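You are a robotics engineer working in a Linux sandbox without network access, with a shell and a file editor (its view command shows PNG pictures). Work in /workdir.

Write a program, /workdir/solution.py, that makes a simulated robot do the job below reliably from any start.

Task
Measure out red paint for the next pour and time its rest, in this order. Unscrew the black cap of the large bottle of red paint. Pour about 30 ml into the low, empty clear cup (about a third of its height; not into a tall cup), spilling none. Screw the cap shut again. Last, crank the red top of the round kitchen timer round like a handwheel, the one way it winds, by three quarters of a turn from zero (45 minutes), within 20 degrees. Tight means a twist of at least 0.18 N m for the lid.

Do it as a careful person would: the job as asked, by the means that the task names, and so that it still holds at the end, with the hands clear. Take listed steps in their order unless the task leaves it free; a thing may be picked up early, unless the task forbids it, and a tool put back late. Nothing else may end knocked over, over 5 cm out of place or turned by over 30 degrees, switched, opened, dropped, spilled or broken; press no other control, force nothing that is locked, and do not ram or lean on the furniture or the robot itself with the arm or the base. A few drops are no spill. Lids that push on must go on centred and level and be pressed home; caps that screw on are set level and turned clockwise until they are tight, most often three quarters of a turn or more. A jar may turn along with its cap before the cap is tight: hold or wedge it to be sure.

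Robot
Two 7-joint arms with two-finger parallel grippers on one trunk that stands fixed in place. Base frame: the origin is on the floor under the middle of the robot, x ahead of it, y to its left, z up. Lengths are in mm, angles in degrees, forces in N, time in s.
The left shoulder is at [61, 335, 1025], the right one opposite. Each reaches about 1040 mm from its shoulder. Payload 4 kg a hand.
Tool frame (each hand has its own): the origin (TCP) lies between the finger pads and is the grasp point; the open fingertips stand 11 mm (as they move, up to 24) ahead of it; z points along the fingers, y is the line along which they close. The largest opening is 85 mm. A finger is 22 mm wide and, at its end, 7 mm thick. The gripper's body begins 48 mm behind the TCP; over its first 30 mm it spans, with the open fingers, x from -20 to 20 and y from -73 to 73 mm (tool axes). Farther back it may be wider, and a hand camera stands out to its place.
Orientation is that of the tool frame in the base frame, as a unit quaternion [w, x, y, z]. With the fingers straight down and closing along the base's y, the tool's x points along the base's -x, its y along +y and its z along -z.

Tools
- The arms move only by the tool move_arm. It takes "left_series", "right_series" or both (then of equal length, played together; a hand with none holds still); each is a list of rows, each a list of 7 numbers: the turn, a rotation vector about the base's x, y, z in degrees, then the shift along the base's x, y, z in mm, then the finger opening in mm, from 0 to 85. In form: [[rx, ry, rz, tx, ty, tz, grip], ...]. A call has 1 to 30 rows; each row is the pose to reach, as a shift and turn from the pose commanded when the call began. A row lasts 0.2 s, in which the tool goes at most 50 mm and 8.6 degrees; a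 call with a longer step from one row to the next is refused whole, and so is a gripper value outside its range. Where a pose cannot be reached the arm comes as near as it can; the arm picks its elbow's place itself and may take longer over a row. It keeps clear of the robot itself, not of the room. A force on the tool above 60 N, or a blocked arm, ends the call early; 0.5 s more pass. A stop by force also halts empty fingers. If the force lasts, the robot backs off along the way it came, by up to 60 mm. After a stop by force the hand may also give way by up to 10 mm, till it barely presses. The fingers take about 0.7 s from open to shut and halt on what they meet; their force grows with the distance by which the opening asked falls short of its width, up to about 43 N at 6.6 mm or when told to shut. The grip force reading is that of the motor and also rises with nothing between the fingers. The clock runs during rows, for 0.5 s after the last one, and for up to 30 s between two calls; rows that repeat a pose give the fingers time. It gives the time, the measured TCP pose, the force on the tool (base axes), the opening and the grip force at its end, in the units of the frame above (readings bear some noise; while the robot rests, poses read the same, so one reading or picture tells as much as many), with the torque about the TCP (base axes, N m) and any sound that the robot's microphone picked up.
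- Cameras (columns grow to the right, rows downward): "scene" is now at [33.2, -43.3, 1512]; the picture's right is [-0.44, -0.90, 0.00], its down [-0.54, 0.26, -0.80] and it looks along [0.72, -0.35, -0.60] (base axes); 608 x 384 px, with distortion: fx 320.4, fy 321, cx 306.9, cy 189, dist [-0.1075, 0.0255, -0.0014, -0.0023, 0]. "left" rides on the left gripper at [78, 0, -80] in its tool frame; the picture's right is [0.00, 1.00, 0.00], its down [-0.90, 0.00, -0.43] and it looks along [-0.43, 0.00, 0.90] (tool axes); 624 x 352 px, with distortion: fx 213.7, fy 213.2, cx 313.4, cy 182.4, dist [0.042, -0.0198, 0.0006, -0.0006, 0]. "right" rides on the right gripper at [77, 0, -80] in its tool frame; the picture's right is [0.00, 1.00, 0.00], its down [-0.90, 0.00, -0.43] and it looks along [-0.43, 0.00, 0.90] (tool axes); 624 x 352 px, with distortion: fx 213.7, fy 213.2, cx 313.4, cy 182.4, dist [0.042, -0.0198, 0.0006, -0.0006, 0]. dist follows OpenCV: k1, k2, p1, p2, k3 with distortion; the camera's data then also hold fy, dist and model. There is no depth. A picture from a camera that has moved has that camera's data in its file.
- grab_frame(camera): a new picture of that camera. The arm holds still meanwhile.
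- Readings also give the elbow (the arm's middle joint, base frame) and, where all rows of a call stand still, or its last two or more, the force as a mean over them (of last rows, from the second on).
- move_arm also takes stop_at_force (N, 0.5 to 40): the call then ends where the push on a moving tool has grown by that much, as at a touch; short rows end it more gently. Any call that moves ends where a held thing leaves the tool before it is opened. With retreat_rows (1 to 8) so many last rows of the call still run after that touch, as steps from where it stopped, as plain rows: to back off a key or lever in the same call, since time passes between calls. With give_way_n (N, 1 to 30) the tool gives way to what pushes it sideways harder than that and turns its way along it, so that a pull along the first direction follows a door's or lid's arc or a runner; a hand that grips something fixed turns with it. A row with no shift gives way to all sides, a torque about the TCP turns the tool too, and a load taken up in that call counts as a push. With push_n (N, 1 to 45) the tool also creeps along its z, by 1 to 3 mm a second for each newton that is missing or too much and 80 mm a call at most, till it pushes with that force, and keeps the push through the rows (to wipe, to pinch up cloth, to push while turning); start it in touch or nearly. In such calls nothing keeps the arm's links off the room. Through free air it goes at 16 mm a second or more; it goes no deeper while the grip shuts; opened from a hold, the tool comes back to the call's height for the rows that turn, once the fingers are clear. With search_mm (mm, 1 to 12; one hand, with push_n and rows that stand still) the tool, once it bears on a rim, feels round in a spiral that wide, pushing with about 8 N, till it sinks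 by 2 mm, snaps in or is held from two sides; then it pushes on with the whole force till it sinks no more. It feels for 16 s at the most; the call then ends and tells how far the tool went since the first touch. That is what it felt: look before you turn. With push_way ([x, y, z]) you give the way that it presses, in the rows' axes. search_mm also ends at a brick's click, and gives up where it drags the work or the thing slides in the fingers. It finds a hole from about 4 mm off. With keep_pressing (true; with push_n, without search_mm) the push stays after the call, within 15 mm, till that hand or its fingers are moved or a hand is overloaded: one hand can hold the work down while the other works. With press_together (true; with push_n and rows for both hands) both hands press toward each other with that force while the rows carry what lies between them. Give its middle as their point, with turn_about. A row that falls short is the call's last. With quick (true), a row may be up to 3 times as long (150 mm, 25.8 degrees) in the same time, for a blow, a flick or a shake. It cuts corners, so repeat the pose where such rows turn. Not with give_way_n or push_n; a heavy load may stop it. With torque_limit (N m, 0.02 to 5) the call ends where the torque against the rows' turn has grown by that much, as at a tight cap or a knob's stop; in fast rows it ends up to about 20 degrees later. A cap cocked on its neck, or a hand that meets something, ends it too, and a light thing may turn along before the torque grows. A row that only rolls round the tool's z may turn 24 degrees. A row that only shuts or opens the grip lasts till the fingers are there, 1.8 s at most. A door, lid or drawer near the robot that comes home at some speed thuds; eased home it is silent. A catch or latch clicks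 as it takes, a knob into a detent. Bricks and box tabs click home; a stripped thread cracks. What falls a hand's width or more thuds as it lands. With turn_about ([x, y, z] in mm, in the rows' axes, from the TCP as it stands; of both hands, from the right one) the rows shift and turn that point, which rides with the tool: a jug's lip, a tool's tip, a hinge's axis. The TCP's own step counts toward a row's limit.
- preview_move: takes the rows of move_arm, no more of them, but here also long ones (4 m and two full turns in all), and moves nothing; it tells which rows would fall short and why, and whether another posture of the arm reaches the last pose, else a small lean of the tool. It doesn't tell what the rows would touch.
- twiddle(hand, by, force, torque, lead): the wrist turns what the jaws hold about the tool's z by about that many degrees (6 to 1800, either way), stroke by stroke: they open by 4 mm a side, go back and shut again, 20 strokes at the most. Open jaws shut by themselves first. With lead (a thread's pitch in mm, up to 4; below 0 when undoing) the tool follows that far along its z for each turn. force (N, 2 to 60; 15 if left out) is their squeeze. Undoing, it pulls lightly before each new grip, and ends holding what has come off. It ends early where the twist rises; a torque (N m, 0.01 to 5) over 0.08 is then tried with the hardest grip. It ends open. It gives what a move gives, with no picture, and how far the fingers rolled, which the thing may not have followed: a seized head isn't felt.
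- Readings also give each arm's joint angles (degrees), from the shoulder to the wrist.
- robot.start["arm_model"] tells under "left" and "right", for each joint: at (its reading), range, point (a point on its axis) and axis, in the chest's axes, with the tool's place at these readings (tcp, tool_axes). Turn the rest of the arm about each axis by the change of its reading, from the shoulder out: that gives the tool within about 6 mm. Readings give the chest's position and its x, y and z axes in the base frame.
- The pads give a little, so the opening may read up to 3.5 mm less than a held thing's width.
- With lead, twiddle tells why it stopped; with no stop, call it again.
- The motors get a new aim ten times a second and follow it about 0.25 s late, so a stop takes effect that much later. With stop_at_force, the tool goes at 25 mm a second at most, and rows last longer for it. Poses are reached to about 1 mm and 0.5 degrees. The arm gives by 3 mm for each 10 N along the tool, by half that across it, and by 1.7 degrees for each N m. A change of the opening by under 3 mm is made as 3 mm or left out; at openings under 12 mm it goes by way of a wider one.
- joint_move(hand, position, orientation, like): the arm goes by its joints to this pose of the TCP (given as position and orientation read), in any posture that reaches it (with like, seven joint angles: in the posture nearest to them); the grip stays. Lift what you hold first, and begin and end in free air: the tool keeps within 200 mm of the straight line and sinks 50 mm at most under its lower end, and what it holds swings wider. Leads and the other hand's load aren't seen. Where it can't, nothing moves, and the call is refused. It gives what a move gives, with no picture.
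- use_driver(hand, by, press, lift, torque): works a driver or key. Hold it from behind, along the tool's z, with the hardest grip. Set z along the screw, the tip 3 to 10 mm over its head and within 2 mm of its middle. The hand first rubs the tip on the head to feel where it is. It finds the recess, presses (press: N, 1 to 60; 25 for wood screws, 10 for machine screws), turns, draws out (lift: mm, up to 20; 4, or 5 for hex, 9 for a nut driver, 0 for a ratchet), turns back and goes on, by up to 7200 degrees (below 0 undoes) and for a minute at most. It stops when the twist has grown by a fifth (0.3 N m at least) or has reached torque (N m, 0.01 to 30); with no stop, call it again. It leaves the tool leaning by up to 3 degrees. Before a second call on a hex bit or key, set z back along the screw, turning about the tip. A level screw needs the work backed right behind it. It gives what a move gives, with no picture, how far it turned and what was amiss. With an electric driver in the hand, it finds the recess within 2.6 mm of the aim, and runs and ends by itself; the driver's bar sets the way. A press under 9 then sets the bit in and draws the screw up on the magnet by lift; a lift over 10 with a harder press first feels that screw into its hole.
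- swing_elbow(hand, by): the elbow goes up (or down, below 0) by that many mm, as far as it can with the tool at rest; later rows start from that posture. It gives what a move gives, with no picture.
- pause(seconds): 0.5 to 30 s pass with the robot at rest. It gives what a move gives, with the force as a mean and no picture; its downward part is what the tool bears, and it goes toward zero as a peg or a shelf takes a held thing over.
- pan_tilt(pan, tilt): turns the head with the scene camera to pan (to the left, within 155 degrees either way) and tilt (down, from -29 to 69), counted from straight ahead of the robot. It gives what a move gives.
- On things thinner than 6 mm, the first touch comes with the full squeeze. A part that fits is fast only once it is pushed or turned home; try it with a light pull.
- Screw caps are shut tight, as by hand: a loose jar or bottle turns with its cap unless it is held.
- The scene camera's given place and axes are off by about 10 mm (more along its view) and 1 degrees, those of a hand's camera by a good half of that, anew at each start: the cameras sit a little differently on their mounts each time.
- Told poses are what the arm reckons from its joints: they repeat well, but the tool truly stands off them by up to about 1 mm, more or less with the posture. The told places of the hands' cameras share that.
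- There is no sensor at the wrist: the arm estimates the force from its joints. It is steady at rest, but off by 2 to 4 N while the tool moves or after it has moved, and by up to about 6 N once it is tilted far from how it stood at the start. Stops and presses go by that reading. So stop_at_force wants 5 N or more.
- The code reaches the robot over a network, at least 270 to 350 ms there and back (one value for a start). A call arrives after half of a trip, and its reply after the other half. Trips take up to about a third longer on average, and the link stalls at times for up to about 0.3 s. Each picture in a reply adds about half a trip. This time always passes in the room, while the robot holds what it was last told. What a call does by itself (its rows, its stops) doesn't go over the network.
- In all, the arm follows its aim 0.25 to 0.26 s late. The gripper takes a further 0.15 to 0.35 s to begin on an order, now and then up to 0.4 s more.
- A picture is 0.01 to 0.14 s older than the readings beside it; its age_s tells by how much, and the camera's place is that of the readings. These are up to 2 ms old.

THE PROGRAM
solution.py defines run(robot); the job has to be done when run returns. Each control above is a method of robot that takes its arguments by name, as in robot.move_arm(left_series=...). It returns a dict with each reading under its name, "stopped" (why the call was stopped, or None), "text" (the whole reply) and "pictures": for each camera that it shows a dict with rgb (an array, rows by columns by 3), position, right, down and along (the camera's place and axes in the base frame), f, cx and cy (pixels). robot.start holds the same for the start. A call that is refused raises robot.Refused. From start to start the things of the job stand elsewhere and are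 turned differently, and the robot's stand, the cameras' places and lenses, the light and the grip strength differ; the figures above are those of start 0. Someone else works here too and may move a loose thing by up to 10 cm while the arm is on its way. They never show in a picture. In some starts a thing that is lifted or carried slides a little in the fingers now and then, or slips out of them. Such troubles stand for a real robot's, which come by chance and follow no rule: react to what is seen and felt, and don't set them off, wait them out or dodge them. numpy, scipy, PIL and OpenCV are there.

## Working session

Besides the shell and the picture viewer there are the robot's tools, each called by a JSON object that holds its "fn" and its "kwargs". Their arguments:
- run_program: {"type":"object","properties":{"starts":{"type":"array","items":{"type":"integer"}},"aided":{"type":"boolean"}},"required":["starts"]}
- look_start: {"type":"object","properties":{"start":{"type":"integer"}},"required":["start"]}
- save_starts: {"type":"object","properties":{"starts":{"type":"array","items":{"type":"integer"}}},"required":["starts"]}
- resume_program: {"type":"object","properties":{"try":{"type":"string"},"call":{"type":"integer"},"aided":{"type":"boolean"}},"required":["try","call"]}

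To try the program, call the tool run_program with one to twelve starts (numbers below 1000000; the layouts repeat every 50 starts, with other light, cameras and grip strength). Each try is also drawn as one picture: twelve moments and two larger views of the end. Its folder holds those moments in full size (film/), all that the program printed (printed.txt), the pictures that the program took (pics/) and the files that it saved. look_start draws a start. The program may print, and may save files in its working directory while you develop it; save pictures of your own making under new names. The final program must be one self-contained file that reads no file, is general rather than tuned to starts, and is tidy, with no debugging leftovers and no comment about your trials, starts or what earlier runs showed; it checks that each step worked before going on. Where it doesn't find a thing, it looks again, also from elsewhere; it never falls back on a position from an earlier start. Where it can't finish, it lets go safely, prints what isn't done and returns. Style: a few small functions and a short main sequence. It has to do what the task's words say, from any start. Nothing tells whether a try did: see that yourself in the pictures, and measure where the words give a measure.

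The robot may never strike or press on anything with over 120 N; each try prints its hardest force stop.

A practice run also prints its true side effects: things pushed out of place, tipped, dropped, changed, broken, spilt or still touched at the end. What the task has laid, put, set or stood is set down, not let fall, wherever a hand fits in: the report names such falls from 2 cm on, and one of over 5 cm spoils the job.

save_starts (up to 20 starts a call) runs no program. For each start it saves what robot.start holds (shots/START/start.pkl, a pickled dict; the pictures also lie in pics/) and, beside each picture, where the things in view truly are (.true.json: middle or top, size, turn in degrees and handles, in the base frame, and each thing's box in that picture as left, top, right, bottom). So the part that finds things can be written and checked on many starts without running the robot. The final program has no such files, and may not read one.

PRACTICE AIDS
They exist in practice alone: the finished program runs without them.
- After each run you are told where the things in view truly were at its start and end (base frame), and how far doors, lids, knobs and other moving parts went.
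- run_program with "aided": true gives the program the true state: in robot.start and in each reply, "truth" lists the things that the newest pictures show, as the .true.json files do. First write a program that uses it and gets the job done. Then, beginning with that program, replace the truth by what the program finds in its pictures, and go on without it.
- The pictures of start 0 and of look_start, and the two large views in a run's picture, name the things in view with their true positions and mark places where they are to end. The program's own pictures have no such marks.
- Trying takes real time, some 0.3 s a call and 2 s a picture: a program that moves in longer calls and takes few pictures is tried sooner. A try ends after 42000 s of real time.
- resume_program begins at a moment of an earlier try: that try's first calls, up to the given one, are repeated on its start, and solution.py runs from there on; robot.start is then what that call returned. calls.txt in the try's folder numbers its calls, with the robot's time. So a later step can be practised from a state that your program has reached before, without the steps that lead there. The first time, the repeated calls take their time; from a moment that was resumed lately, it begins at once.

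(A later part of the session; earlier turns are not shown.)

View /tmp/a.png

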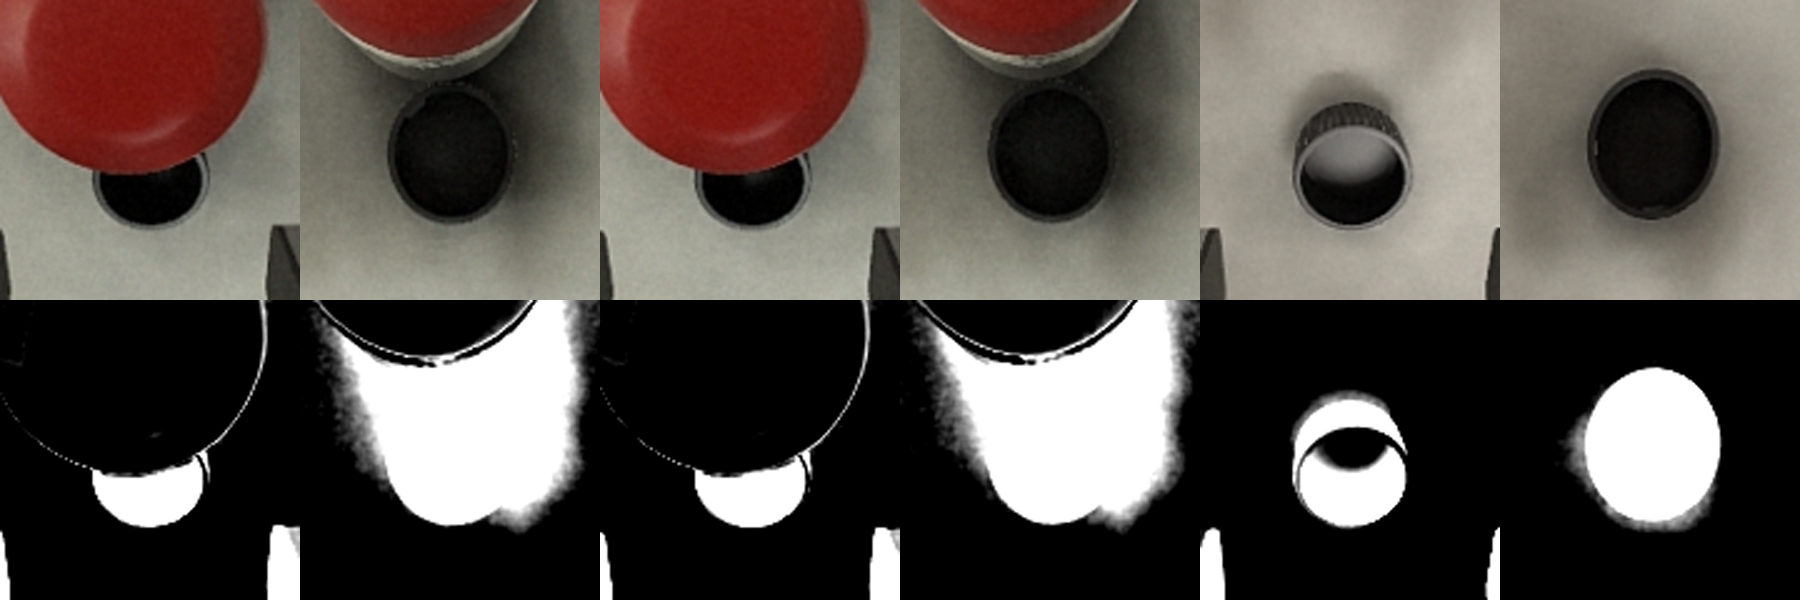

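```bash
cd /workdir/dev && cat build.sh && wc -l p*.py && cat p4.py
```

```text
#!/bin/bash
# build.sh dev | final
cd /workdir
if [ "$1" = final ]; then cat dev/p[0-9].py | grep -v '# DEBUG' > solution.py; else cat dev/p[0-9].py dev/rec.py > solution.py; fi
python3 -m py_compile solution.py; rm -rf __pycache__; wc -l solution.py
  134 p0.py
  178 p1.py
  118 p2.py
  210 p3.py
  123 p4.py
  313 p5.py
 1076 total
# ---------------------------------------------------------------- finding and measuring

def survey(bench, arms, needed):
    """Calibrate the hand cameras and find the table's edge and the things; looks from more places if one is missing."""
    shots = {arm: [] for arm in arms}
    for lookouts, least in zip(LOOKOUTS, (SURE, SEEN)):
        for arm in arms:
            arm.park()
            for x, y, inward, pitch in lookouts:
                pose = aim((x, y * arm.side, ALOFT), -inward * arm.side, pitch)
                arm.go(pose, pose)
                picture = arm.look().picture
                shots[arm].append((*mount_error(picture, arm.measured()), picture))
            arm.mount = max(shots[arm], key=lambda shot: shot[1])[0]
            log('mount', arm.name, [(s[0][:3, 3].round(1), float(round(s[1], 2))) for s in shots[arm]])  # DEBUG
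            arm.park()
        views = [View(picture, arm.mount) for arm in arms for _, _, picture in shots[arm]]
        bench.edge = bench.edge or table_edge(views)
        found = {name: search(name, views, bench.spots()) for name in {*needed, *bench.places}}
        log('survey', {name: (spot[:2].tolist(), float(round(score, 2))) for name, (spot, score) in found.items()})  # DEBUG
        bench.places.update({name: spot for name, (spot, score) in found.items() if score > least})
        if all(score > least for _, score in found.values()):
            break
    for name in needed:
        if found[name][1] <= SEEN:
            raise Trouble(f"the {name} is not to be seen")


def locate(bench, view, name):
    """Note and give the exact place of a thing, which has to be about where it was last seen."""
    parts, reaches = {"bottle": (["foot", "shoulder"], (12, 8, 5, 3, 2)), "timer": (["dome"], (8, 5, 3, 2)),
                      "cup": (["rim"], (4, 3, 2))}[name]
    spot, score = search(name, [view], bench.near(name))
    pose, share = fit_parts(view, parts, place(spot), STANDING, reaches)
    log('locate', name, spot[:2], round(score, 2), pose[:2, 3].round(1), round(share, 2))  # DEBUG
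    if score < 0.15 or share < 0.5:
        raise Trouble(f"the {name} is no longer where it was")
    bench.places[name] = under(pose[:3, 3])
    return bench.places[name]


def in_hand(arm):
    """Measure anew how the bottle sits between the pads; gives its pose in the base frame and the view."""
    view, tool = arm.look(), arm.measured()
    fits = []
    for slide in sorted(np.mgrid[-12:7:6, :1, -6:7:6].reshape(3, -1).T, key=np.linalg.norm):
        guess = tool @ place(slide) @ arm.load
        top = "neck" if is_open(guess, view) else "cap"
        fits.append(fit_parts(view, ["shoulder", top], guess, GRIPPED, (12, 8, 5, 3, 2)))
        if fits[-1][1] > 0.64:
            break
    pose, share = max(fits, key=lambda fit: fit[1])
    log('in_hand', top, len(fits), round(share, 2), 'mid', apply(pose, 74 * UP).round(1), 'cap', apply(pose, 141 * UP).round(1), 'lean', np.degrees(pose[:2, 2]).round(1), 'slid', apply(np.linalg.inv(tool) @ pose, GRIP_HEIGHT * UP).round(1))  # DEBUG
    if share > 0.45:
        arm.load = np.linalg.inv(tool) @ pose
    if share <= 0.45 or np.linalg.norm(apply(arm.load, GRIP_HEIGHT * UP)) > 22:
        raise Trouble("the bottle has slid in the fingers")
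    return pose, view


def is_open(bottle, view):
    """Whether the bottle's red neck shows."""
    near = bearing(apply(np.linalg.inv(bottle), view.eye)) + np.arange(-40, 41, 10)
    return np.mean([view.at(view.red, apply(bottle, ring(NECK[0][0], z, near))) > 0.5 for z in (137, 140, 143)]) > 0.5


def is_hollow(view, cap):
    """Whether the cap on the table shows its dark inside."""
    log('hollow', np.percentile(view.at(view.grey, cap + solid([(10, 21), (14, 21)])), [20, 50]).round(), np.percentile(view.grey, 70).round())  # DEBUG
    return np.percentile(view.at(view.grey, cap + solid([(10, 21), (14, 21)])), 20) < 0.1 * np.percentile(view.grey, 70)


def loose_cap(bench, view):
    """The pose of the cap on the table, flat or on edge like a wheel, and how well it fits."""
    spot = search("cap", [view], bench.near("cap"))[0]
    guesses = [(place(spot + 18 * UP, turn * UP) @ place((-10.4, 0, 0), (0, 90, 0)), ON_EDGE) for turn in range(0, 180, 30)]
    fits = [fit_parts(view, ["loose cap"], *guess, (16, 12, 8, 5, 3, 2)) for guess in [(place(spot), STANDING), *guesses]]
    log('loose_cap', spot[:2], fits[0][0][:2, 3].round(1), [round(float(fit[1]), 2) for fit in fits])  # DEBUG
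    return max(fits, key=lambda fit: fit[1])


def cap_gap(bottle, view):
    """How far the cap's rim stands over its place when shut, at the most."""
    pose = fit_parts(view, ["shoulder"], place(bottle[:3, 3]), [3, 3, 3, 0.01, 0.01, 0.01])[0]
    gaps = np.arange(-2, 22, 0.1)
    near = bearing(view.eye - pose[:3, 3]) + np.arange(-44, 45, 3)
    wall = view.at(view.redness + view.grey, apply(pose, [ring(CAP[0][0], CAP_SHUT + gap, near) for gap in gaps]))
    rims = gaussian_filter1d(np.nan_to_num(wall).reshape(len(gaps), 3, -1).mean(2), 4, 0, 1).argmin(0)
    log('cap_gap', gaps[rims].round(1))  # DEBUG
    return gaps[rims].max()


def paint_in(view, cup):
    """Millilitres in the cup, from how high the red stands on its far wall; the first of the stream counts as 1."""
    (r0, z0), (r1, z1) = CUP_INSIDE
    heights = np.arange(z0, z1 - 4, 0.2)
    radii = np.interp(heights, (z0, z1), (r0, r1))
    far = bearing(cup - view.eye) + np.arange(-60, 61, 5)
    wall = cup + np.array([ring(r, z, far) for r, z in zip(radii, heights)])
    redness = view.at(view.redness, wall)
    red = view.at(view.red, wall) > 0.5
    if red[:10].mean() < 0.2:
        return float(red.any(1).mean() > 0.25)
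    half = (np.median(redness[red]) + np.percentile(redness, 15)) / 2
    top = min(int(np.percentile((redness > half).sum(0), 45)), len(heights) - 1)
    return np.pi * (heights[top] - z0) * (r0 ** 2 + r0 * radii[top] + radii[top] ** 2) / 3000


def read_scale(views, timer):
    """Bearing of one of the dial's numerals, which stand 60 apart, and of the base's red mark (None if hidden)."""
    angles = np.array([bearing(view.eye - timer) + np.arange(-60, 60) for view in views])

    def relief(image, heights):
        bands = [np.mean([view.at(image(view), timer + ring(30.7, z, near)) for z in heights], 0) for view, near in zip(views, angles)]
        return bands - median_filter(bands, (1, 41), mode="mirror")

    ink = relief(lambda view: view.darkness, range(43, 48))
    mark = relief(lambda view: view.redness + view.grey, range(24, 31))
    numeral = np.degrees(np.angle(np.sum(ink * np.exp(6j * np.radians(angles))))) / 6
    log('scale', round(numeral, 1), round(abs(np.sum(ink * np.exp(6j * np.radians(angles))))), round(angles.flat[mark.argmax()], 1), round(mark.max(), 1))  # DEBUG
    return numeral, angles.flat[mark.argmax()] if mark.max() > 20 else None
```

```bash
cd /workdir/dev && cat p5.py
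```

```text
# ---------------------------------------------------------------- the bottle

def close_on_bottle(arm, spot):
    arm.go(side_grip(spot, bearing(arm.pose[:3, 2])), step=12)
    arm.take(BOTTLE_WIDTH)
    arm.load = np.linalg.inv(side_grip(0, 0))


def hold_bottle(bench, arm):
    if not arm.width:
        grip = plan_grip(bench, arm, bench.places["bottle"])[1]
        arm.travel(raised(backed(grip, 2 * STANDOFF), 115))
        for distance in (STANDOFF, STANDOFF - 15):
            arm.go(backed(side_grip(locate(bench, arm.look(), "bottle"), bearing(grip[:3, 2])), distance))
        close_on_bottle(arm, bench.places["bottle"])
        if bench.home is None:
            bench.home = bench.places["bottle"]


def carry(bench, arm, goal):
    """Take the bottle gently to above the goal, watching how it sits in the fingers."""
    for pose, step in zip(plan_route(bench, arm, goal), (6, 20, 20)):
        arm.go(pose, step=step, turn_step=4)
        in_hand(arm)


def set_down(arm):
    """Lower the bottle till it stands and open the fingers, so that it settles upright."""
    drop = apply(arm.pose @ arm.load, solid(FOOT))[:, 2].min() - TABLE
    arm.move(raised(arm.pose, -drop - 1.5), step=4, stop_at_force=12)
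    arm.open(70)


def present(bench, holder, turner):
    """Hold the bottle standing where the turner can work on it; gives its pose and a view of it."""
    hold_bottle(bench, holder)
    grip = plan_work(bench, holder, turner)[1]
    if np.linalg.norm(change(holder.pose, grip)[0]) > 5:
        carry(bench, holder, grip)
        set_down(holder)
        bench.places["bottle"] = under(apply(in_hand(holder)[0], 120 * UP))
        close_on_bottle(holder, bench.places["bottle"])
    return in_hand(holder)


def put_back(bench, holder, turner):
    """Stand the bottle where it was found; the other hand takes over if it reaches there much better."""
    def cost(arm):
        return sum(plan_grip(bench, arm, spot)[0] for spot in (bench.places["bottle"], bench.home))

    if cost(holder) > cost(turner) + 3:
        holder.withdraw()
        holder = turner
    hold_bottle(bench, holder)
    if apart(holder.pose[:3, 3], bench.home) > 15:
        carry(bench, holder, plan_stand(bench, holder, bench.home)[1])
    set_down(holder)
    bench.places["bottle"] = under(in_hand(holder)[0][:3, 3])
    holder.withdraw()


# ---------------------------------------------------------------- the cap

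def unscrew(turner, bottle):
    seat = cap_grip(turner, apply(bottle, CAP_SHUT * UP))
    turner.opening = 60
    turner.travel(raised(seat, 28))
    turner.go(seat, seat, step=10)
    turner.take(CAP_WIDTH)
    if not any("come off" in turner.twiddle(by=-540, force=40, torque=1.5, lead=-3) for _ in range(3)):
        raise Trouble("the cap does not come off")
    turner.width = CAP_WIDTH
    turner.go(turner.within(at_height(turner.pose, CAP_CARRY)), step=8)


def lay_cap(bench, arm, other):
    """Lay the held cap aside; it is carried high enough to clear the neck even if it slides in the fingers."""
    spot = bench.places["cap"] = plan_cap_rest(bench, arm, other.pose)[1]
    over, rest = (cap_grip(arm, spot, pitch) @ place(turn=0.85 * arm.twist() * UP) for pitch in (REST_PITCH - 8, REST_PITCH))
    height = max(arm.pose[2, 3] - TABLE, CAP_CARRY)
    arm.go(arm.within(at_height(arm.pose, height)), at_height(over, height), raised(rest, 22), step=45, turn_step=8)
    arm.move(rest, step=3, stop_at_force=6)
    arm.withdraw()


def open_bottle(bench, holder, turner):
    bottle, view = present(bench, holder, turner)
    if not is_open(bottle, view):
        unscrew(turner, bottle)
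        lay_cap(bench, turner, holder)
        if not is_open(*in_hand(holder)):
            raise Trouble("the cap is still on the bottle")


def topple_cap(bench, arm, wheel):
    """Push a cap that stands on edge over with the shut fingertips, the way that has more room."""
    top = apply(wheel, 10.4 * UP) + 15 * UP
    way = max(wheel[:3, 2], -wheel[:3, 2], key=lambda way: bench.room(top + 40 * way))
    start, end = (place(top + d * way - apply(arm.pose, (-11, 0, 24))) @ arm.pose for d in (-38, 30))
    arm.opening = 0
    arm.go(raised(start, 20), start, end, raised(end, 20), step=10)


def turn_cap_over(bench, giver, taker, pitch):
    """Pass a cap that is held upside down to the other hand, which lays it down the right way up."""
    offer = aim(HANDOVER, -90 * giver.side, 0) @ place(turn=-90 * giver.side * UP)
    grip = backed(aim(HANDOVER, -90 * taker.side, 0), 27)
    taker.withdraw()
    taker.opening = 56
    taker.travel(taker.aloft(backed(grip, 220) @ place(turn=(0, -90, 0))))
    giver.go(giver.aloft(giver.pose), offer @ np.linalg.inv(cap_grip(giver, 0)) @ cap_grip(giver, 0, pitch))
    taker.go(backed(grip, 70), backed(grip, 30), backed(grip, 15), grip, grip, step=20)
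    taker.take(CAP_WIDTH)
    giver.open(56)
    giver.go(giver.aloft(place((0, 150 * giver.side, 0)) @ giver.pose))
    lay_cap(bench, taker, giver)


def inspect_cap(bench, arm, grip):
    """The cap's pose and the view that shows it, from over the grip or else from straight above."""
    arm.opening = 60
    for reach, pose, least in ((arm.travel, raised(grip, 60), 0.75), (arm.go, looking_down(grip, bench.places["cap"]), 0.5)):
        reach(pose)
        view = arm.look()
        cap, share = loose_cap(bench, view)
        if share > least:
            bench.places["cap"] = under(cap[:3, 3])
            return cap, view
    raise Trouble("the cap is no longer where it was")


def pick_cap(bench, holder, turner):
    """Take the cap from the table and give the pitch of the grip; a cap that has fallen wrong is only righted."""
    pitch, turn = plan_cap_grip(bench, turner, bench.places["cap"])[1]
    cap, view = inspect_cap(bench, turner, cap_grip(turner, bench.places["cap"], pitch, turn))
    if cap[2, 2] < 0.5:
        topple_cap(bench, turner, cap)
        raise Trouble("the cap stood on edge")
    grip = cap_grip(turner, bench.places["cap"], pitch, turn)
    turner.opening = 50
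    turner.go(raised(grip, 50), grip, grip, step=10)
    turner.take(CAP_WIDTH)
    turner.go(raised(grip, 40), step=6)
    if is_hollow(view, bench.places["cap"]):
        turn_cap_over(bench, turner, holder, pitch)
        raise Trouble("the cap lay upside down")
    return pitch


def seat_cap(turner, seat):
    """Bring the held cap over the neck and lower it, feeling round if it catches on the rim."""
    over = turner.within(at_height(seat, CAP_CARRY))
    up = [turner.within(raised(turner.pose, share * (over[2, 3] - turner.pose[2, 3]))) for share in (0.5, 1)]
    turner.go(*up, over, over, step=45)
    turner.move(raised(seat, 24), raised(seat, -5), step=3, stop_at_force=6)
    log('seat', round(turner.pose[2, 3] - seat[2, 3], 1))  # DEBUG
    if turner.pose[2, 3] > seat[2, 3] + 5:
        turner.move(turner.pose, turner.pose, push_n=8, search_mm=5, push_way=[0, 0, -1])
        log('seat', round(turner.pose[2, 3] - seat[2, 3], 1))  # DEBUG


def close_bottle(bench, holder, turner):
    bottle, view = present(bench, holder, turner)
    neck = apply(bottle, CAP_LOOSE * UP)
    upright = cap_grip(turner, neck)
    if is_open(bottle, view):
        seat_cap(turner, cap_grip(turner, neck, pick_cap(bench, holder, turner)))
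    else:
        unscrew(turner, bottle)
        seat_cap(turner, raised(turner.pose, upright[2, 3] - turner.pose[2, 3]))
    if cap_gap(bottle, holder.look()) > 9:
        raise Trouble("the cap does not go over the neck")
    turner.open(50)
    turner.pose = turner.measured()
    turner.go(upright, upright, step=5)
    tight = any("torque" in turner.twiddle(by=540, force=30, torque=CAP_TORQUE, lead=3) for _ in range(2))
    turner.withdraw()
    if not tight or cap_gap(*in_hand(holder)) > 1.6:
        raise Trouble("the cap is not tight")
    bench.places.pop("cap", None)


# ---------------------------------------------------------------- the paint

def dose(bench, holder, turner, grip):
    """Tip the bottle bit by bit while the cup and the level in it are watched."""
    roll, ml = FIRST_ROLL, paint_in(turner.look(), bench.places["cup"])
    while ml < PAINT_ML - 7:
        rise = 0
        while ml + np.clip(rise, 3.8, 8) < PAINT_ML:
            if rise < 0.4:
                roll += 0.5 if ml else 1 if roll > 79 else 2
                if roll > LAST_ROLL:
                    raise Trouble("no more paint runs into the cup")
                holder.go(poured(holder, grip, roll), turn_step=3)
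            view = turner.look()
            before, ml = ml, paint_in(view, bench.places["cup"])
            rise = max(ml - before, 0)
            if not ml:
                locate(bench, view, "cup")
            log('roll', roll, 'ml', round(ml, 1))  # DEBUG
        holder.go(poured(holder, grip, roll - 12), turn_step=4.1)
        holder.robot.pause(seconds=2)
        roll, ml = roll - 1.5, paint_in(turner.look(), bench.places["cup"])
        log('poured', ml)  # DEBUG
    return ml


def pour(bench, holder, turner):
    hold_bottle(bench, holder)
    grip = plan_pour(bench, holder)[1]
    carry(bench, holder, poured(holder, grip, 0))
    turner.travel(plan_watch(bench, turner, grip)[1])
    for rolls in ((0, 30, FIRST_ROLL), (FIRST_ROLL,)):
        grip = over_cup(holder, grip, holder.load, locate(bench, turner.look(), "cup"))
        holder.go(*[poured(holder, grip, roll) for roll in rolls], turn_step=3)
        in_hand(holder)
    ml = dose(bench, holder, turner, grip)
    holder.go(*[poured(holder, grip, roll) for roll in (30, 0)], turn_step=4)
    turner.park()
    print(f"The cup holds about {ml:.0f} ml.")


# ---------------------------------------------------------------- the timer

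def crank(arm, timer, first, angle):
    """Turn the top clockwise under the fingertips, pressing so that the base stays; gives the hand's turn."""
    start = on_dial(timer, first)
    down = -UP - 0.25 * ring(1, 0, [bearing(timer - arm.shoulder)])[0]
    arm.opening = DIAL_GAP
    arm.go(raised(start, 25), raised(start, 12), raised(start, 6), start, step=20)
    before = arm.measured()
    arm.move(*[start] * 12, *[on_dial(timer, first - turn) for turn in np.linspace(0, angle, 19)[1:]],
             push_n=DIAL_PUSH, push_way=down.tolist())
    turned = -change(before, arm.pose)[1][2]
    for _ in range(2):
        arm.move(place(-(SAG * max(arm.read("ft_force")[2], 0) + 5) * down) @ arm.pose, step=8)
    arm.opening = 85
    arm.move(raised(arm.pose, 35), step=25)
    arm.pose = arm.measured()
    return turned


def check_timer(bench, arm, first, last):
    """Look at the scale from both ends of a stroke, and correct by it how far the top is thought to be wound."""
    views = []
    for heading in (last, first):
        timer = bench.places["timer"]
        arm.go(raised(on_dial(timer, (first + last) / 2), 40), before_dial(timer, heading))
        views.append(arm.look())
        locate(bench, views[-1], "timer")
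    numeral, mark = read_scale(views, bench.places["timer"])
    bench.zero = next(angle for angle in (mark, bench.zero, numeral) if angle is not None)
    bench.wound += (bench.zero - numeral - bench.wound + 45) % 60 - 45
    log('wound', round(bench.wound, 1))  # DEBUG


def wind_timer(bench, *arms):
    arm, first, stroke = plan_strokes(bench, arms)[1]
    log('strokes', arm.name, first, stroke)  # DEBUG
    arm.travel(raised(before_dial(bench.places["timer"], first - stroke), 130))
    locate(bench, arm.look(), "timer")
    for _ in range(16):
        check_timer(bench, arm, first, first - stroke)
        if bench.wound > TIMER_TURN - 2:
            return arm.park()
        bench.wound += crank(arm, bench.places["timer"], first, min(stroke, TIMER_TURN + 8 - bench.wound))
    raise Trouble("the timer's top does not follow")


# ---------------------------------------------------------------- the job

def stand_bottle(bench, arm):
    """Right the held bottle and stand it on the nearest free spot."""
    here = side_grip(under(arm.pose[:3, 3]), bearing(arm.pose[:3, 2]))
    if arm.pose[2, 0] < 0.95:
        arm.go(at_height(here, CARRY_HEIGHT), turn_step=4)
    if bench.crowding([here], HAND, "bottle") > 1:
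        arm.go(*plan_route(bench, arm, plan_stand(bench, arm, here[:3, 3])[1]), step=10, turn_step=3)
    set_down(arm)


def let_go(bench, holder, turner):
    """Put down whatever is held and take the hands clear."""
    for arm, other in sorted([(turner, holder), (holder, turner)], key=lambda pair: pair[0].width):
        if arm.width == CAP_WIDTH:
            lay_cap(bench, arm, other)
        if arm.width == BOTTLE_WIDTH:
            stand_bottle(bench, arm)
        arm.withdraw()


def run(robot):
    steps = [("unscrew the cap", open_bottle, ["bottle", "cup", "timer"]), ("pour the paint", pour, ["bottle", "cup"]),
             ("screw the cap shut", close_bottle, ["bottle"]), ("put the bottle back", put_back, ["bottle"]),
             ("wind the timer", wind_timer, ["timer"])]
    bench, arms = Bench(), (Arm(robot, "left"), Arm(robot, "right"))
    for arm in arms:
        arm.move(place(np.array([480, 400 * arm.side, 1080]) - arm.pose[:3, 3]) @ arm.pose)
    for tries_left in range(15, -1, -1):
        try:
            let_go(bench, *arms)
            if tries_left:
                survey(bench, arms, steps[0][2])
                arms = plan_roles(bench, arms)
                while steps:
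                    steps[0][1](bench, *arms)
                    steps.pop(0)
                return
        except (Trouble, robot.Refused) as trouble:
            print(f"Trying to {steps[0][0]}: {trouble}.")
            log('TROUBLE', steps[0][0], trouble)  # DEBUG
    print("Not done:", ", ".join(step[0] for step in steps))
```

```bash
cd /workdir/dev && cat p0.py p1.py
```

```text
"""Measure out red paint, cap the bottle again and set the kitchen timer.

One hand holds the bottle from the side and pours; the other turns the cap and watches the level in the cup.
Poses are 4 x 4 matrices in the base frame, lengths are in mm and angles in degrees.
"""
import cv2
import numpy as np
from scipy.ndimage import gaussian_filter1d, map_coordinates, median_filter
from scipy.optimize import least_squares
from scipy.spatial.transform import Rotation

PAINT_ML = 30.0
TIMER_TURN = 270.0
CAP_TORQUE = 0.35

UP = np.array([0.0, 0.0, 1.0])
TABLE = 780.0
CELL = 2.5
GRID = np.stack(np.mgrid[540:1060:CELL, -700:700:CELL, TABLE:TABLE + 1], -1)[:, :, 0]
FREE_DEPTH = 300
ALOFT = TABLE + 240
HANDOVER = (765, 0, ALOFT)
WRIST, SAG = 310, 0.7
SURE, SEEN = 0.92, 0.66
# Where a hand's camera overlooks the table: x, y to its own side, heading inward, pitch. It parks at the second.
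LOOKOUTS = [(520, 130, 20, 42), (520, 420, 0, 42)], [(660, 420, 30, 35), (660, 0, 35, 35)]
GRIP_HEIGHT, GRIP_PITCH, STANDOFF = 72, 7, 75
CARRY_HEIGHT, POUR_HEIGHT = 120, 98
CAP_CARRY, REST_PITCH = 196, 75
FIRST_ROLL, LAST_ROLL = 64, 115
BOTTLE_WIDTH, CAP_WIDTH = 49, 36
DIAL_HEIGHT, DIAL_GAP, DIAL_PUSH = 62, 32, 35
FINGER_CORNER, CAMERA = np.array([-11, 0, 21.3]), (78, 0, -80)

# Round things as (radius, height over their foot).
FOOT = [(23.0, 0), (25.0, 4), (25.0, 30)]
SHOULDER = [(25.0, 92.3), (25.0, 112), (24.8, 114), (24.1, 116), (22.8, 118), (21.3, 120)]
NECK = [(14.95, 126), (14.95, 148)]
CAP = [(17.9, 130.4), (18.17, 131.5), (18.17, 149), (17.7, 150.6), (16.9, 151.2)]
CAP_SHUT, CAP_LOOSE = CAP[0][1], 134.0
DOME = [(30.5, 50.2), (29.9, 54.3), (27.6, 58.2)]
CUP_RIM = (35.9, 43.6)
CUP_INSIDE = [(24.3, 1.3), (34.2, 44)]
BULK = {"bottle": (26, 152), "cup": (37, 45), "timer": (32, 62), "cap": (19, 21)}
# How far a fit may shift and turn a thing that stands on the table, one on edge, and one between the pads.
STANDING, ON_EDGE, GRIPPED = [5, 5, 0.01, 0.01, 0.01, 0.01], [0.01, 8, 8, 15, 0.01, 0.01], [4, 1, 4, 1, 2, 0.01]

# Outline of an open finger as its camera sees it: x, y, z in the tool frame, outward direction in the picture.
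FINGER = np.array([
    (10.01, -43.28, 9.03, -90), (4.45, -42.49, 11.13, -11), (-5.22, -42.52, 11.14, -11),
    (-10.96, -42.60, 2.67, 25), (-10.99, -42.60, -11.71, 25), (-10.99, -42.59, -17.75, 25),
    (-11.04, -42.60, -23.14, 25), (10.85, -49.08, 3.16, -135), (6.79, -55.97, -3.99, -142),
    (6.77, -55.99, -13.44, -142), (6.71, -56.03, -21.38, -142), (11.91, -54.11, -29.54, -123),
    (11.74, -56.15, -32.83, -123), (6.96, -62.92, -31.51, -104), (7.00, -66.30, -32.79, -104),
    (12.06, -68.81, -34.30, -90), (11.94, -71.63, -35.78, -121), (11.91, -73.44, -38.09, -121),
    (11.90, -73.55, -42.26, -135), (11.99, -73.13, -44.92, -135), (12.15, -72.65, -47.44, -135),
    (12.06, -72.47, -49.62, -135), (10.54, -13.53, -48.36, -90), (10.08, -8.74, -48.11, -90),
])
# Balls (x, y, z, radius) that cover hand, wrist and camera; the last three cover a held bottle.
HAND = np.array([
    (0, 44, 3, 14), (0, -44, 3, 14), (0, 56, -30, 19), (0, -56, -30, 19), (0, 48, -62, 23), (0, -48, -62, 23),
    (0, 0, -70, 25), (0, 0, -115, 39), (0, 0, -170, 46), (0, 0, -240, 48), (0, 0, -310, 55), (85, 0, -95, 23),
    (60, 28, -155, 20), (60, -28, -155, 20), (-55, 0, 7, 30), (-15, 0, 2, 26), (25, 0, -3, 26),
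])


class Trouble(Exception):
    """A step did not work."""


# ---------------------------------------------------------------- geometry

def place(shift=(0, 0, 0), turn=(0, 0, 0)):
    pose = np.eye(4)
    pose[:3, :3] = Rotation.from_rotvec(turn, degrees=True).as_matrix()
    pose[:3, 3] = shift
    return pose


def aim(point, heading, pitch):
    """Tool pose with the fingers along the heading, pitched down, and the camera on top."""
    return place(point, heading * UP) @ place(turn=(0, 90 + pitch, 0)) @ place(turn=180 * UP)


def apply(pose, points):
    return np.asarray(points) @ pose[:3, :3].T + pose[:3, 3]


def raised(pose, height):
    return place(height * UP) @ pose


def at_height(pose, height):
    return raised(pose, TABLE + height - pose[2, 3])


def under(point):
    return np.array([point[0], point[1], TABLE])


def backed(pose, distance):
    return pose @ place(-distance * UP)


def change(start, end):
    """Shift and turn from one pose to another, in the base's axes."""
    return end[:3, 3] - start[:3, 3], Rotation.from_matrix(end[:3, :3] @ start[:3, :3].T).as_rotvec(degrees=True)


def between(start, end, step, turn_step):
    """Poses along the straight way to the end, at most a step apart."""
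    shift, turn = change(start, end)
    count = int(max(np.linalg.norm(shift) / step, np.linalg.norm(turn) / turn_step)) + 1
    origin = start[:3, 3]
    return [place(origin + t * shift, t * turn) @ place(-origin) @ start for t in np.linspace(0, 1, count + 1)[1:]]


def bearing(vector):
    return np.degrees(np.arctan2(vector[1], vector[0]))


def apart(a, b):
    return np.hypot(a[..., 0] - b[..., 0], a[..., 1] - b[..., 1])


def ring(radius, height, angles=range(0, 360, 5)):
    a = np.radians(angles)
    return np.c_[radius * np.cos(a), radius * np.sin(a), np.full(len(a), height)]


def solid(profile):
    return np.vstack([ring(*point) for point in profile])


# ---------------------------------------------------------------- pictures

class View:
    """A picture with the true pose of its camera."""

    def __init__(self, picture, mount_error):
        told = place(picture["position"])
        told[:3, :3] = np.column_stack([picture["right"], picture["down"], picture["along"]])
        self.picture, self.pose = picture, told @ mount_error
        self.eye = self.pose[:3, 3]
        r, g, b = cv2.split(cv2.GaussianBlur(picture["rgb"].astype(np.float32), (0, 0), 0.6))
        self.grey = (r + g + b) / 3
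        self.darkness = -self.grey
        self.redness = r - 2 * g
        self.red = np.clip(((r - np.maximum(g, b)) / (r + 15) - 0.3) / 0.2, 0, 1)
        self.black = np.clip((0.62 - self.grey / np.percentile(self.grey, 70)) / 0.15, 0, 1 - self.red)
        self.vivid = np.clip((np.ptp([r, g, b], 0) / (np.max([r, g, b], 0) + 15) - 0.35) / 0.15, 0, 1)

    def project(self, points):
        p = self.picture
        x, y, z = np.moveaxis(apply(np.linalg.inv(self.pose), points), -1, 0)
        z = np.maximum(z, np.hypot(x, y) / 1.9)
        x, y = x / z, y / z
        k1, k2, p1, p2, k3 = p["dist"]
        r = x * x + y * y
        gain = 1 + r * (k1 + r * (k2 + r * k3)) + 2 * (p1 * y + p2 * x)
        return np.stack([p["f"] * (x * gain + p2 * r) + p["cx"], p["fy"] * (y * gain + p1 * r) + p["cy"]], -1)

    def at(self, image, points):
        """The image's values where the points show; NaN outside the picture."""
        return sample(image, self.project(points), np.nan)


def sample(image, pixels, outside=0.0):
    return map_coordinates(image, [pixels[..., 1], pixels[..., 0]], order=1, cval=outside)


def find_edges(image, pixels, normals, reach, least, order=1):
    """The strongest fall (order 1) or bright line (order 2) along each normal, and whether there is one."""
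    line = pixels[:, None] + np.arange(-reach - 2, reach + 2.01, 0.125)[:, None] * normals[:, None]
    along = (normals[:, ::-1] * [1, -1])[:, None]
    profile = np.mean([sample(image, line + k * along, np.nan) for k in (-1, 0, 1)], 0)
    strength = -gaussian_filter1d(profile, 5 * order, order=order, truncate=6)[:, 16:-16] * 8 ** order
    best = strength.argmax(1)
    found = (strength.max(1) > least) & (best > 0) & (best < strength.shape[1] - 1)
    return line[np.arange(len(line)), best + 16], found


def fit_outlines(outlines, guess, spread, reaches):
    """Fit the values of a model to the picture's edges; gives them and the share of the outlines that agrees.

    For given values, outlines lists: their pixels as a function of the values, their normals, the image in which
    they show, and how they show there.
    """
    values = guess = np.array(guess, float)
    for reach in reaches:
        matches = [(pixels_at, normals, *find_edges(image, pixels_at(values), normals, reach, *kind))
                   for pixels_at, normals, image, kind in outlines(values)]

        def misses(v):
            return np.concatenate([((at(v) - edges) * normals).sum(1)[found] for at, normals, edges, found in matches])

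        values = least_squares(lambda v: np.r_[misses(v) / (0.15 * reach), (v - guess) / spread], values,
                               loss="soft_l1", x_scale=spread, max_nfev=12).x
    return values, (abs(misses(values)) < 1).sum() / (sum(len(match[1]) for match in matches) + 1)


# Convex parts: their points, where (y, z) their outline shows, in which image, and how (least strength, order).
PARTS = {
    "foot": (solid(FOOT), lambda y, z: z < 25, "redness", (6, 1)),
    "shoulder": (solid(SHOULDER), lambda y, z: z < 119, "redness", (6, 1)),
    "neck": (solid(NECK), lambda y, z: abs(z - 138) < 9, "redness", (6, 1)),
    "cap": (solid(CAP), lambda y, z: abs(z - 141) < 7.5, "darkness", (6, 1)),
    "loose cap": (solid(CAP) - CAP_SHUT * UP, lambda y, z: z > -1, "darkness", (6, 1)),
    "dome": (solid(DOME), lambda y, z: z > 0, "redness", (6, 1)),
    "rim": (ring(*CUP_RIM), lambda y, z: z > 0, "grey", (0.5, 2)),
}


def fit_parts(view, names, pose, spread, reaches=(8, 5, 3, 2)):
    """Refine the pose of a thing from the outlines of its parts."""
    def pixels(values, points):
        return view.project(apply(pose @ place(values[:3], values[3:]), points))

    def outline(values, cloud, shows, image, kind):
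        flat = pixels(values, cloud)
        hull = cv2.convexHull(flat.astype(np.float32), returnPoints=False)[:, 0]
        loop = np.c_[cloud, flat][np.r_[hull, hull[0]]]
        length = np.r_[0, np.cumsum(apart(loop[1:, 3:], loop[:-1, 3:]))]
        even = np.stack([np.interp(np.arange(120) * length[-1] / 120, length, c) for c in loop.T], 1)
        tangent = np.roll(even[:, 3:], -1, 0) - np.roll(even[:, 3:], 1, 0)
        normals = tangent[:, ::-1] * [1, -1] / (np.linalg.norm(tangent, axis=1)[:, None] + 1e-9)
        keep = shows(even[:, 1], even[:, 2])
        return lambda v: pixels(v, even[keep, :3]), normals[keep], getattr(view, image), kind

    values, share = fit_outlines(lambda v: [outline(v, *PARTS[name]) for name in names], np.zeros(6), spread, reaches)
    return pose @ place(values[:3], values[3:]), share


def mount_error(picture, tool):
    """How the camera truly sits against its told pose, from the outline of the open fingers."""
    view = View(picture, np.eye(4))
    points = apply(np.linalg.inv(view.pose) @ tool, np.r_[FINGER[:, :3], FINGER[:, :3] * [1, -1, 1]])
    normals = ring(1, 0, np.r_[FINGER[:, 3], 180 - FINGER[:, 3]])[:, :2]
    view.pose = np.eye(4)
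    shifts = np.mgrid[-18:19:1.5, -18:19:1.5, -24:25:2].reshape(3, -1).T
    pixels = view.project(points - shifts[:, None])
    light = np.log(cv2.GaussianBlur(view.grey, (0, 0), 1.5) + 10)
    contrast = sample(light, pixels + 2.5 * normals, np.nan) - sample(light, pixels - 2.5 * normals, np.nan)
    shift = shifts[np.nansum(np.clip(contrast, -0.4, 0.4), 1).argmax()]

    def pixels_at(v):
        return view.project(apply(np.linalg.inv(place(v[:3], v[3:6])), points)) + v[6] * normals

    values, share = fit_outlines(lambda _: [(pixels_at, normals, view.darkness, (5, 1))], [*shift, 0, 0, 0, 0],
                                 [5, 5, 5, 0.5, 0.5, 0.5, 0.2], (5, 3, 2))
    return place(values[:3], values[3:6]), share


def facing(view, image, spots, probes):
    """Mean of the image at probes (toward the camera, sideways, up) round each spot."""
    toward = (view.eye - spots) * [1, 1, 0] / (apart(view.eye, spots)[..., None] + 1e-6)
    side = np.cross(UP, toward)
    return np.mean([view.at(image, spots + a * toward + b * side + c * UP) for a, b, c in probes], 0)


def bottle_score(view, spots):
    foot = facing(view, view.red, spots, np.r_[ring(25, 7, (-45, 0, 45)), ring(25, 20, (-45, 0, 45))])
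    shoulder = facing(view, view.red, spots, np.r_[ring(25, 98, (-45, 0, 45)), ring(23, 116, (-55, 0, 55))])
    beside = facing(view, view.red, spots, np.r_[ring(34, 0, (-90, -40, 0, 40, 90)), ring(33, 105, (-90, 90))])
    return np.minimum(foot, shoulder) - beside


def timer_score(view, spots):
    top = facing(view, view.red, spots, np.r_[ring(24, 56, range(0, 360, 45)), [(0, 0, 60)]])
    return top - 1.5 * facing(view, view.red, spots, ring(38, 54, range(0, 360, 30)))


def cup_score(view, spots):
    """High where a thin bright ring stands at the height of the low cup's rim over a clear wall."""
    light = np.log(view.grey + 10)
    inner, rim, outer = (np.array([view.at(light, spots + p) for p in ring(r, CUP_RIM[1], range(0, 360, 15))])
                         for r in CUP_RIM[0] + np.array([-5, 0, 5]))
    line = np.clip((rim - (inner + outer) / 2) / 0.03, -1, 1) - np.clip(abs(inner - outer) / 0.3 - 0.5, 0, 1)
    far_wall = np.r_[ring(30, CUP_RIM[1], range(120, 241, 15)), ring(20, CUP_RIM[1], range(150, 211, 30))]
    return line.mean(0) - np.minimum(5 * facing(view, view.vivid, spots, far_wall), 0.5)


def cap_score(view, spots):
    wall = facing(view, view.black, spots, np.vstack([ring(18, z, range(-60, 61, 20)) for z in (7, 14)]))
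    top = facing(view, view.black, spots, ring(12, 21, range(0, 360, 60)))
    beside = facing(view, view.black, spots, np.r_[ring(28, 0, range(-90, 91, 30)), ring(28, 21, range(90, 271, 30))])
    return 0.8 * wall + 0.2 * top - 1.5 * beside


SCORES = {"bottle": bottle_score, "timer": timer_score, "cup": cup_score, "cap": cap_score}


def search(name, views, spots):
    """The spot at which the views show the thing best, and how well."""
    scores = np.clip(np.nan_to_num([SCORES[name](view, spots) for view in views]), 0, 1)
    evidence = np.linalg.norm(scores, 3, axis=0)
    return spots[evidence.argmax()], evidence.max()


def table_edge(views):
    """Slope and offset of the table's front edge, x = slope * y + offset."""
    y = np.arange(-450, 451, 15.0)
    slope, offset = (a.ravel() for a in np.mgrid[-0.25:0.25:0.005, 500:780:2.0])
    lines = np.stack(np.broadcast_arrays(slope[:, None] * y + offset[:, None], y, TABLE), -1)
    score = 0
    for view in views:
        near, far = view.project(lines - [4, 0, 0]), view.project(lines + [4, 0, 0])
        for channel in cv2.split(np.log(view.picture["rgb"].astype(np.float32) + 10))[::2]:
            score += np.nansum(np.minimum(abs(sample(channel, far, np.nan) - sample(channel, near, np.nan)), 0.2), 1)
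    return slope[score.argmax()], offset[score.argmax()]
```

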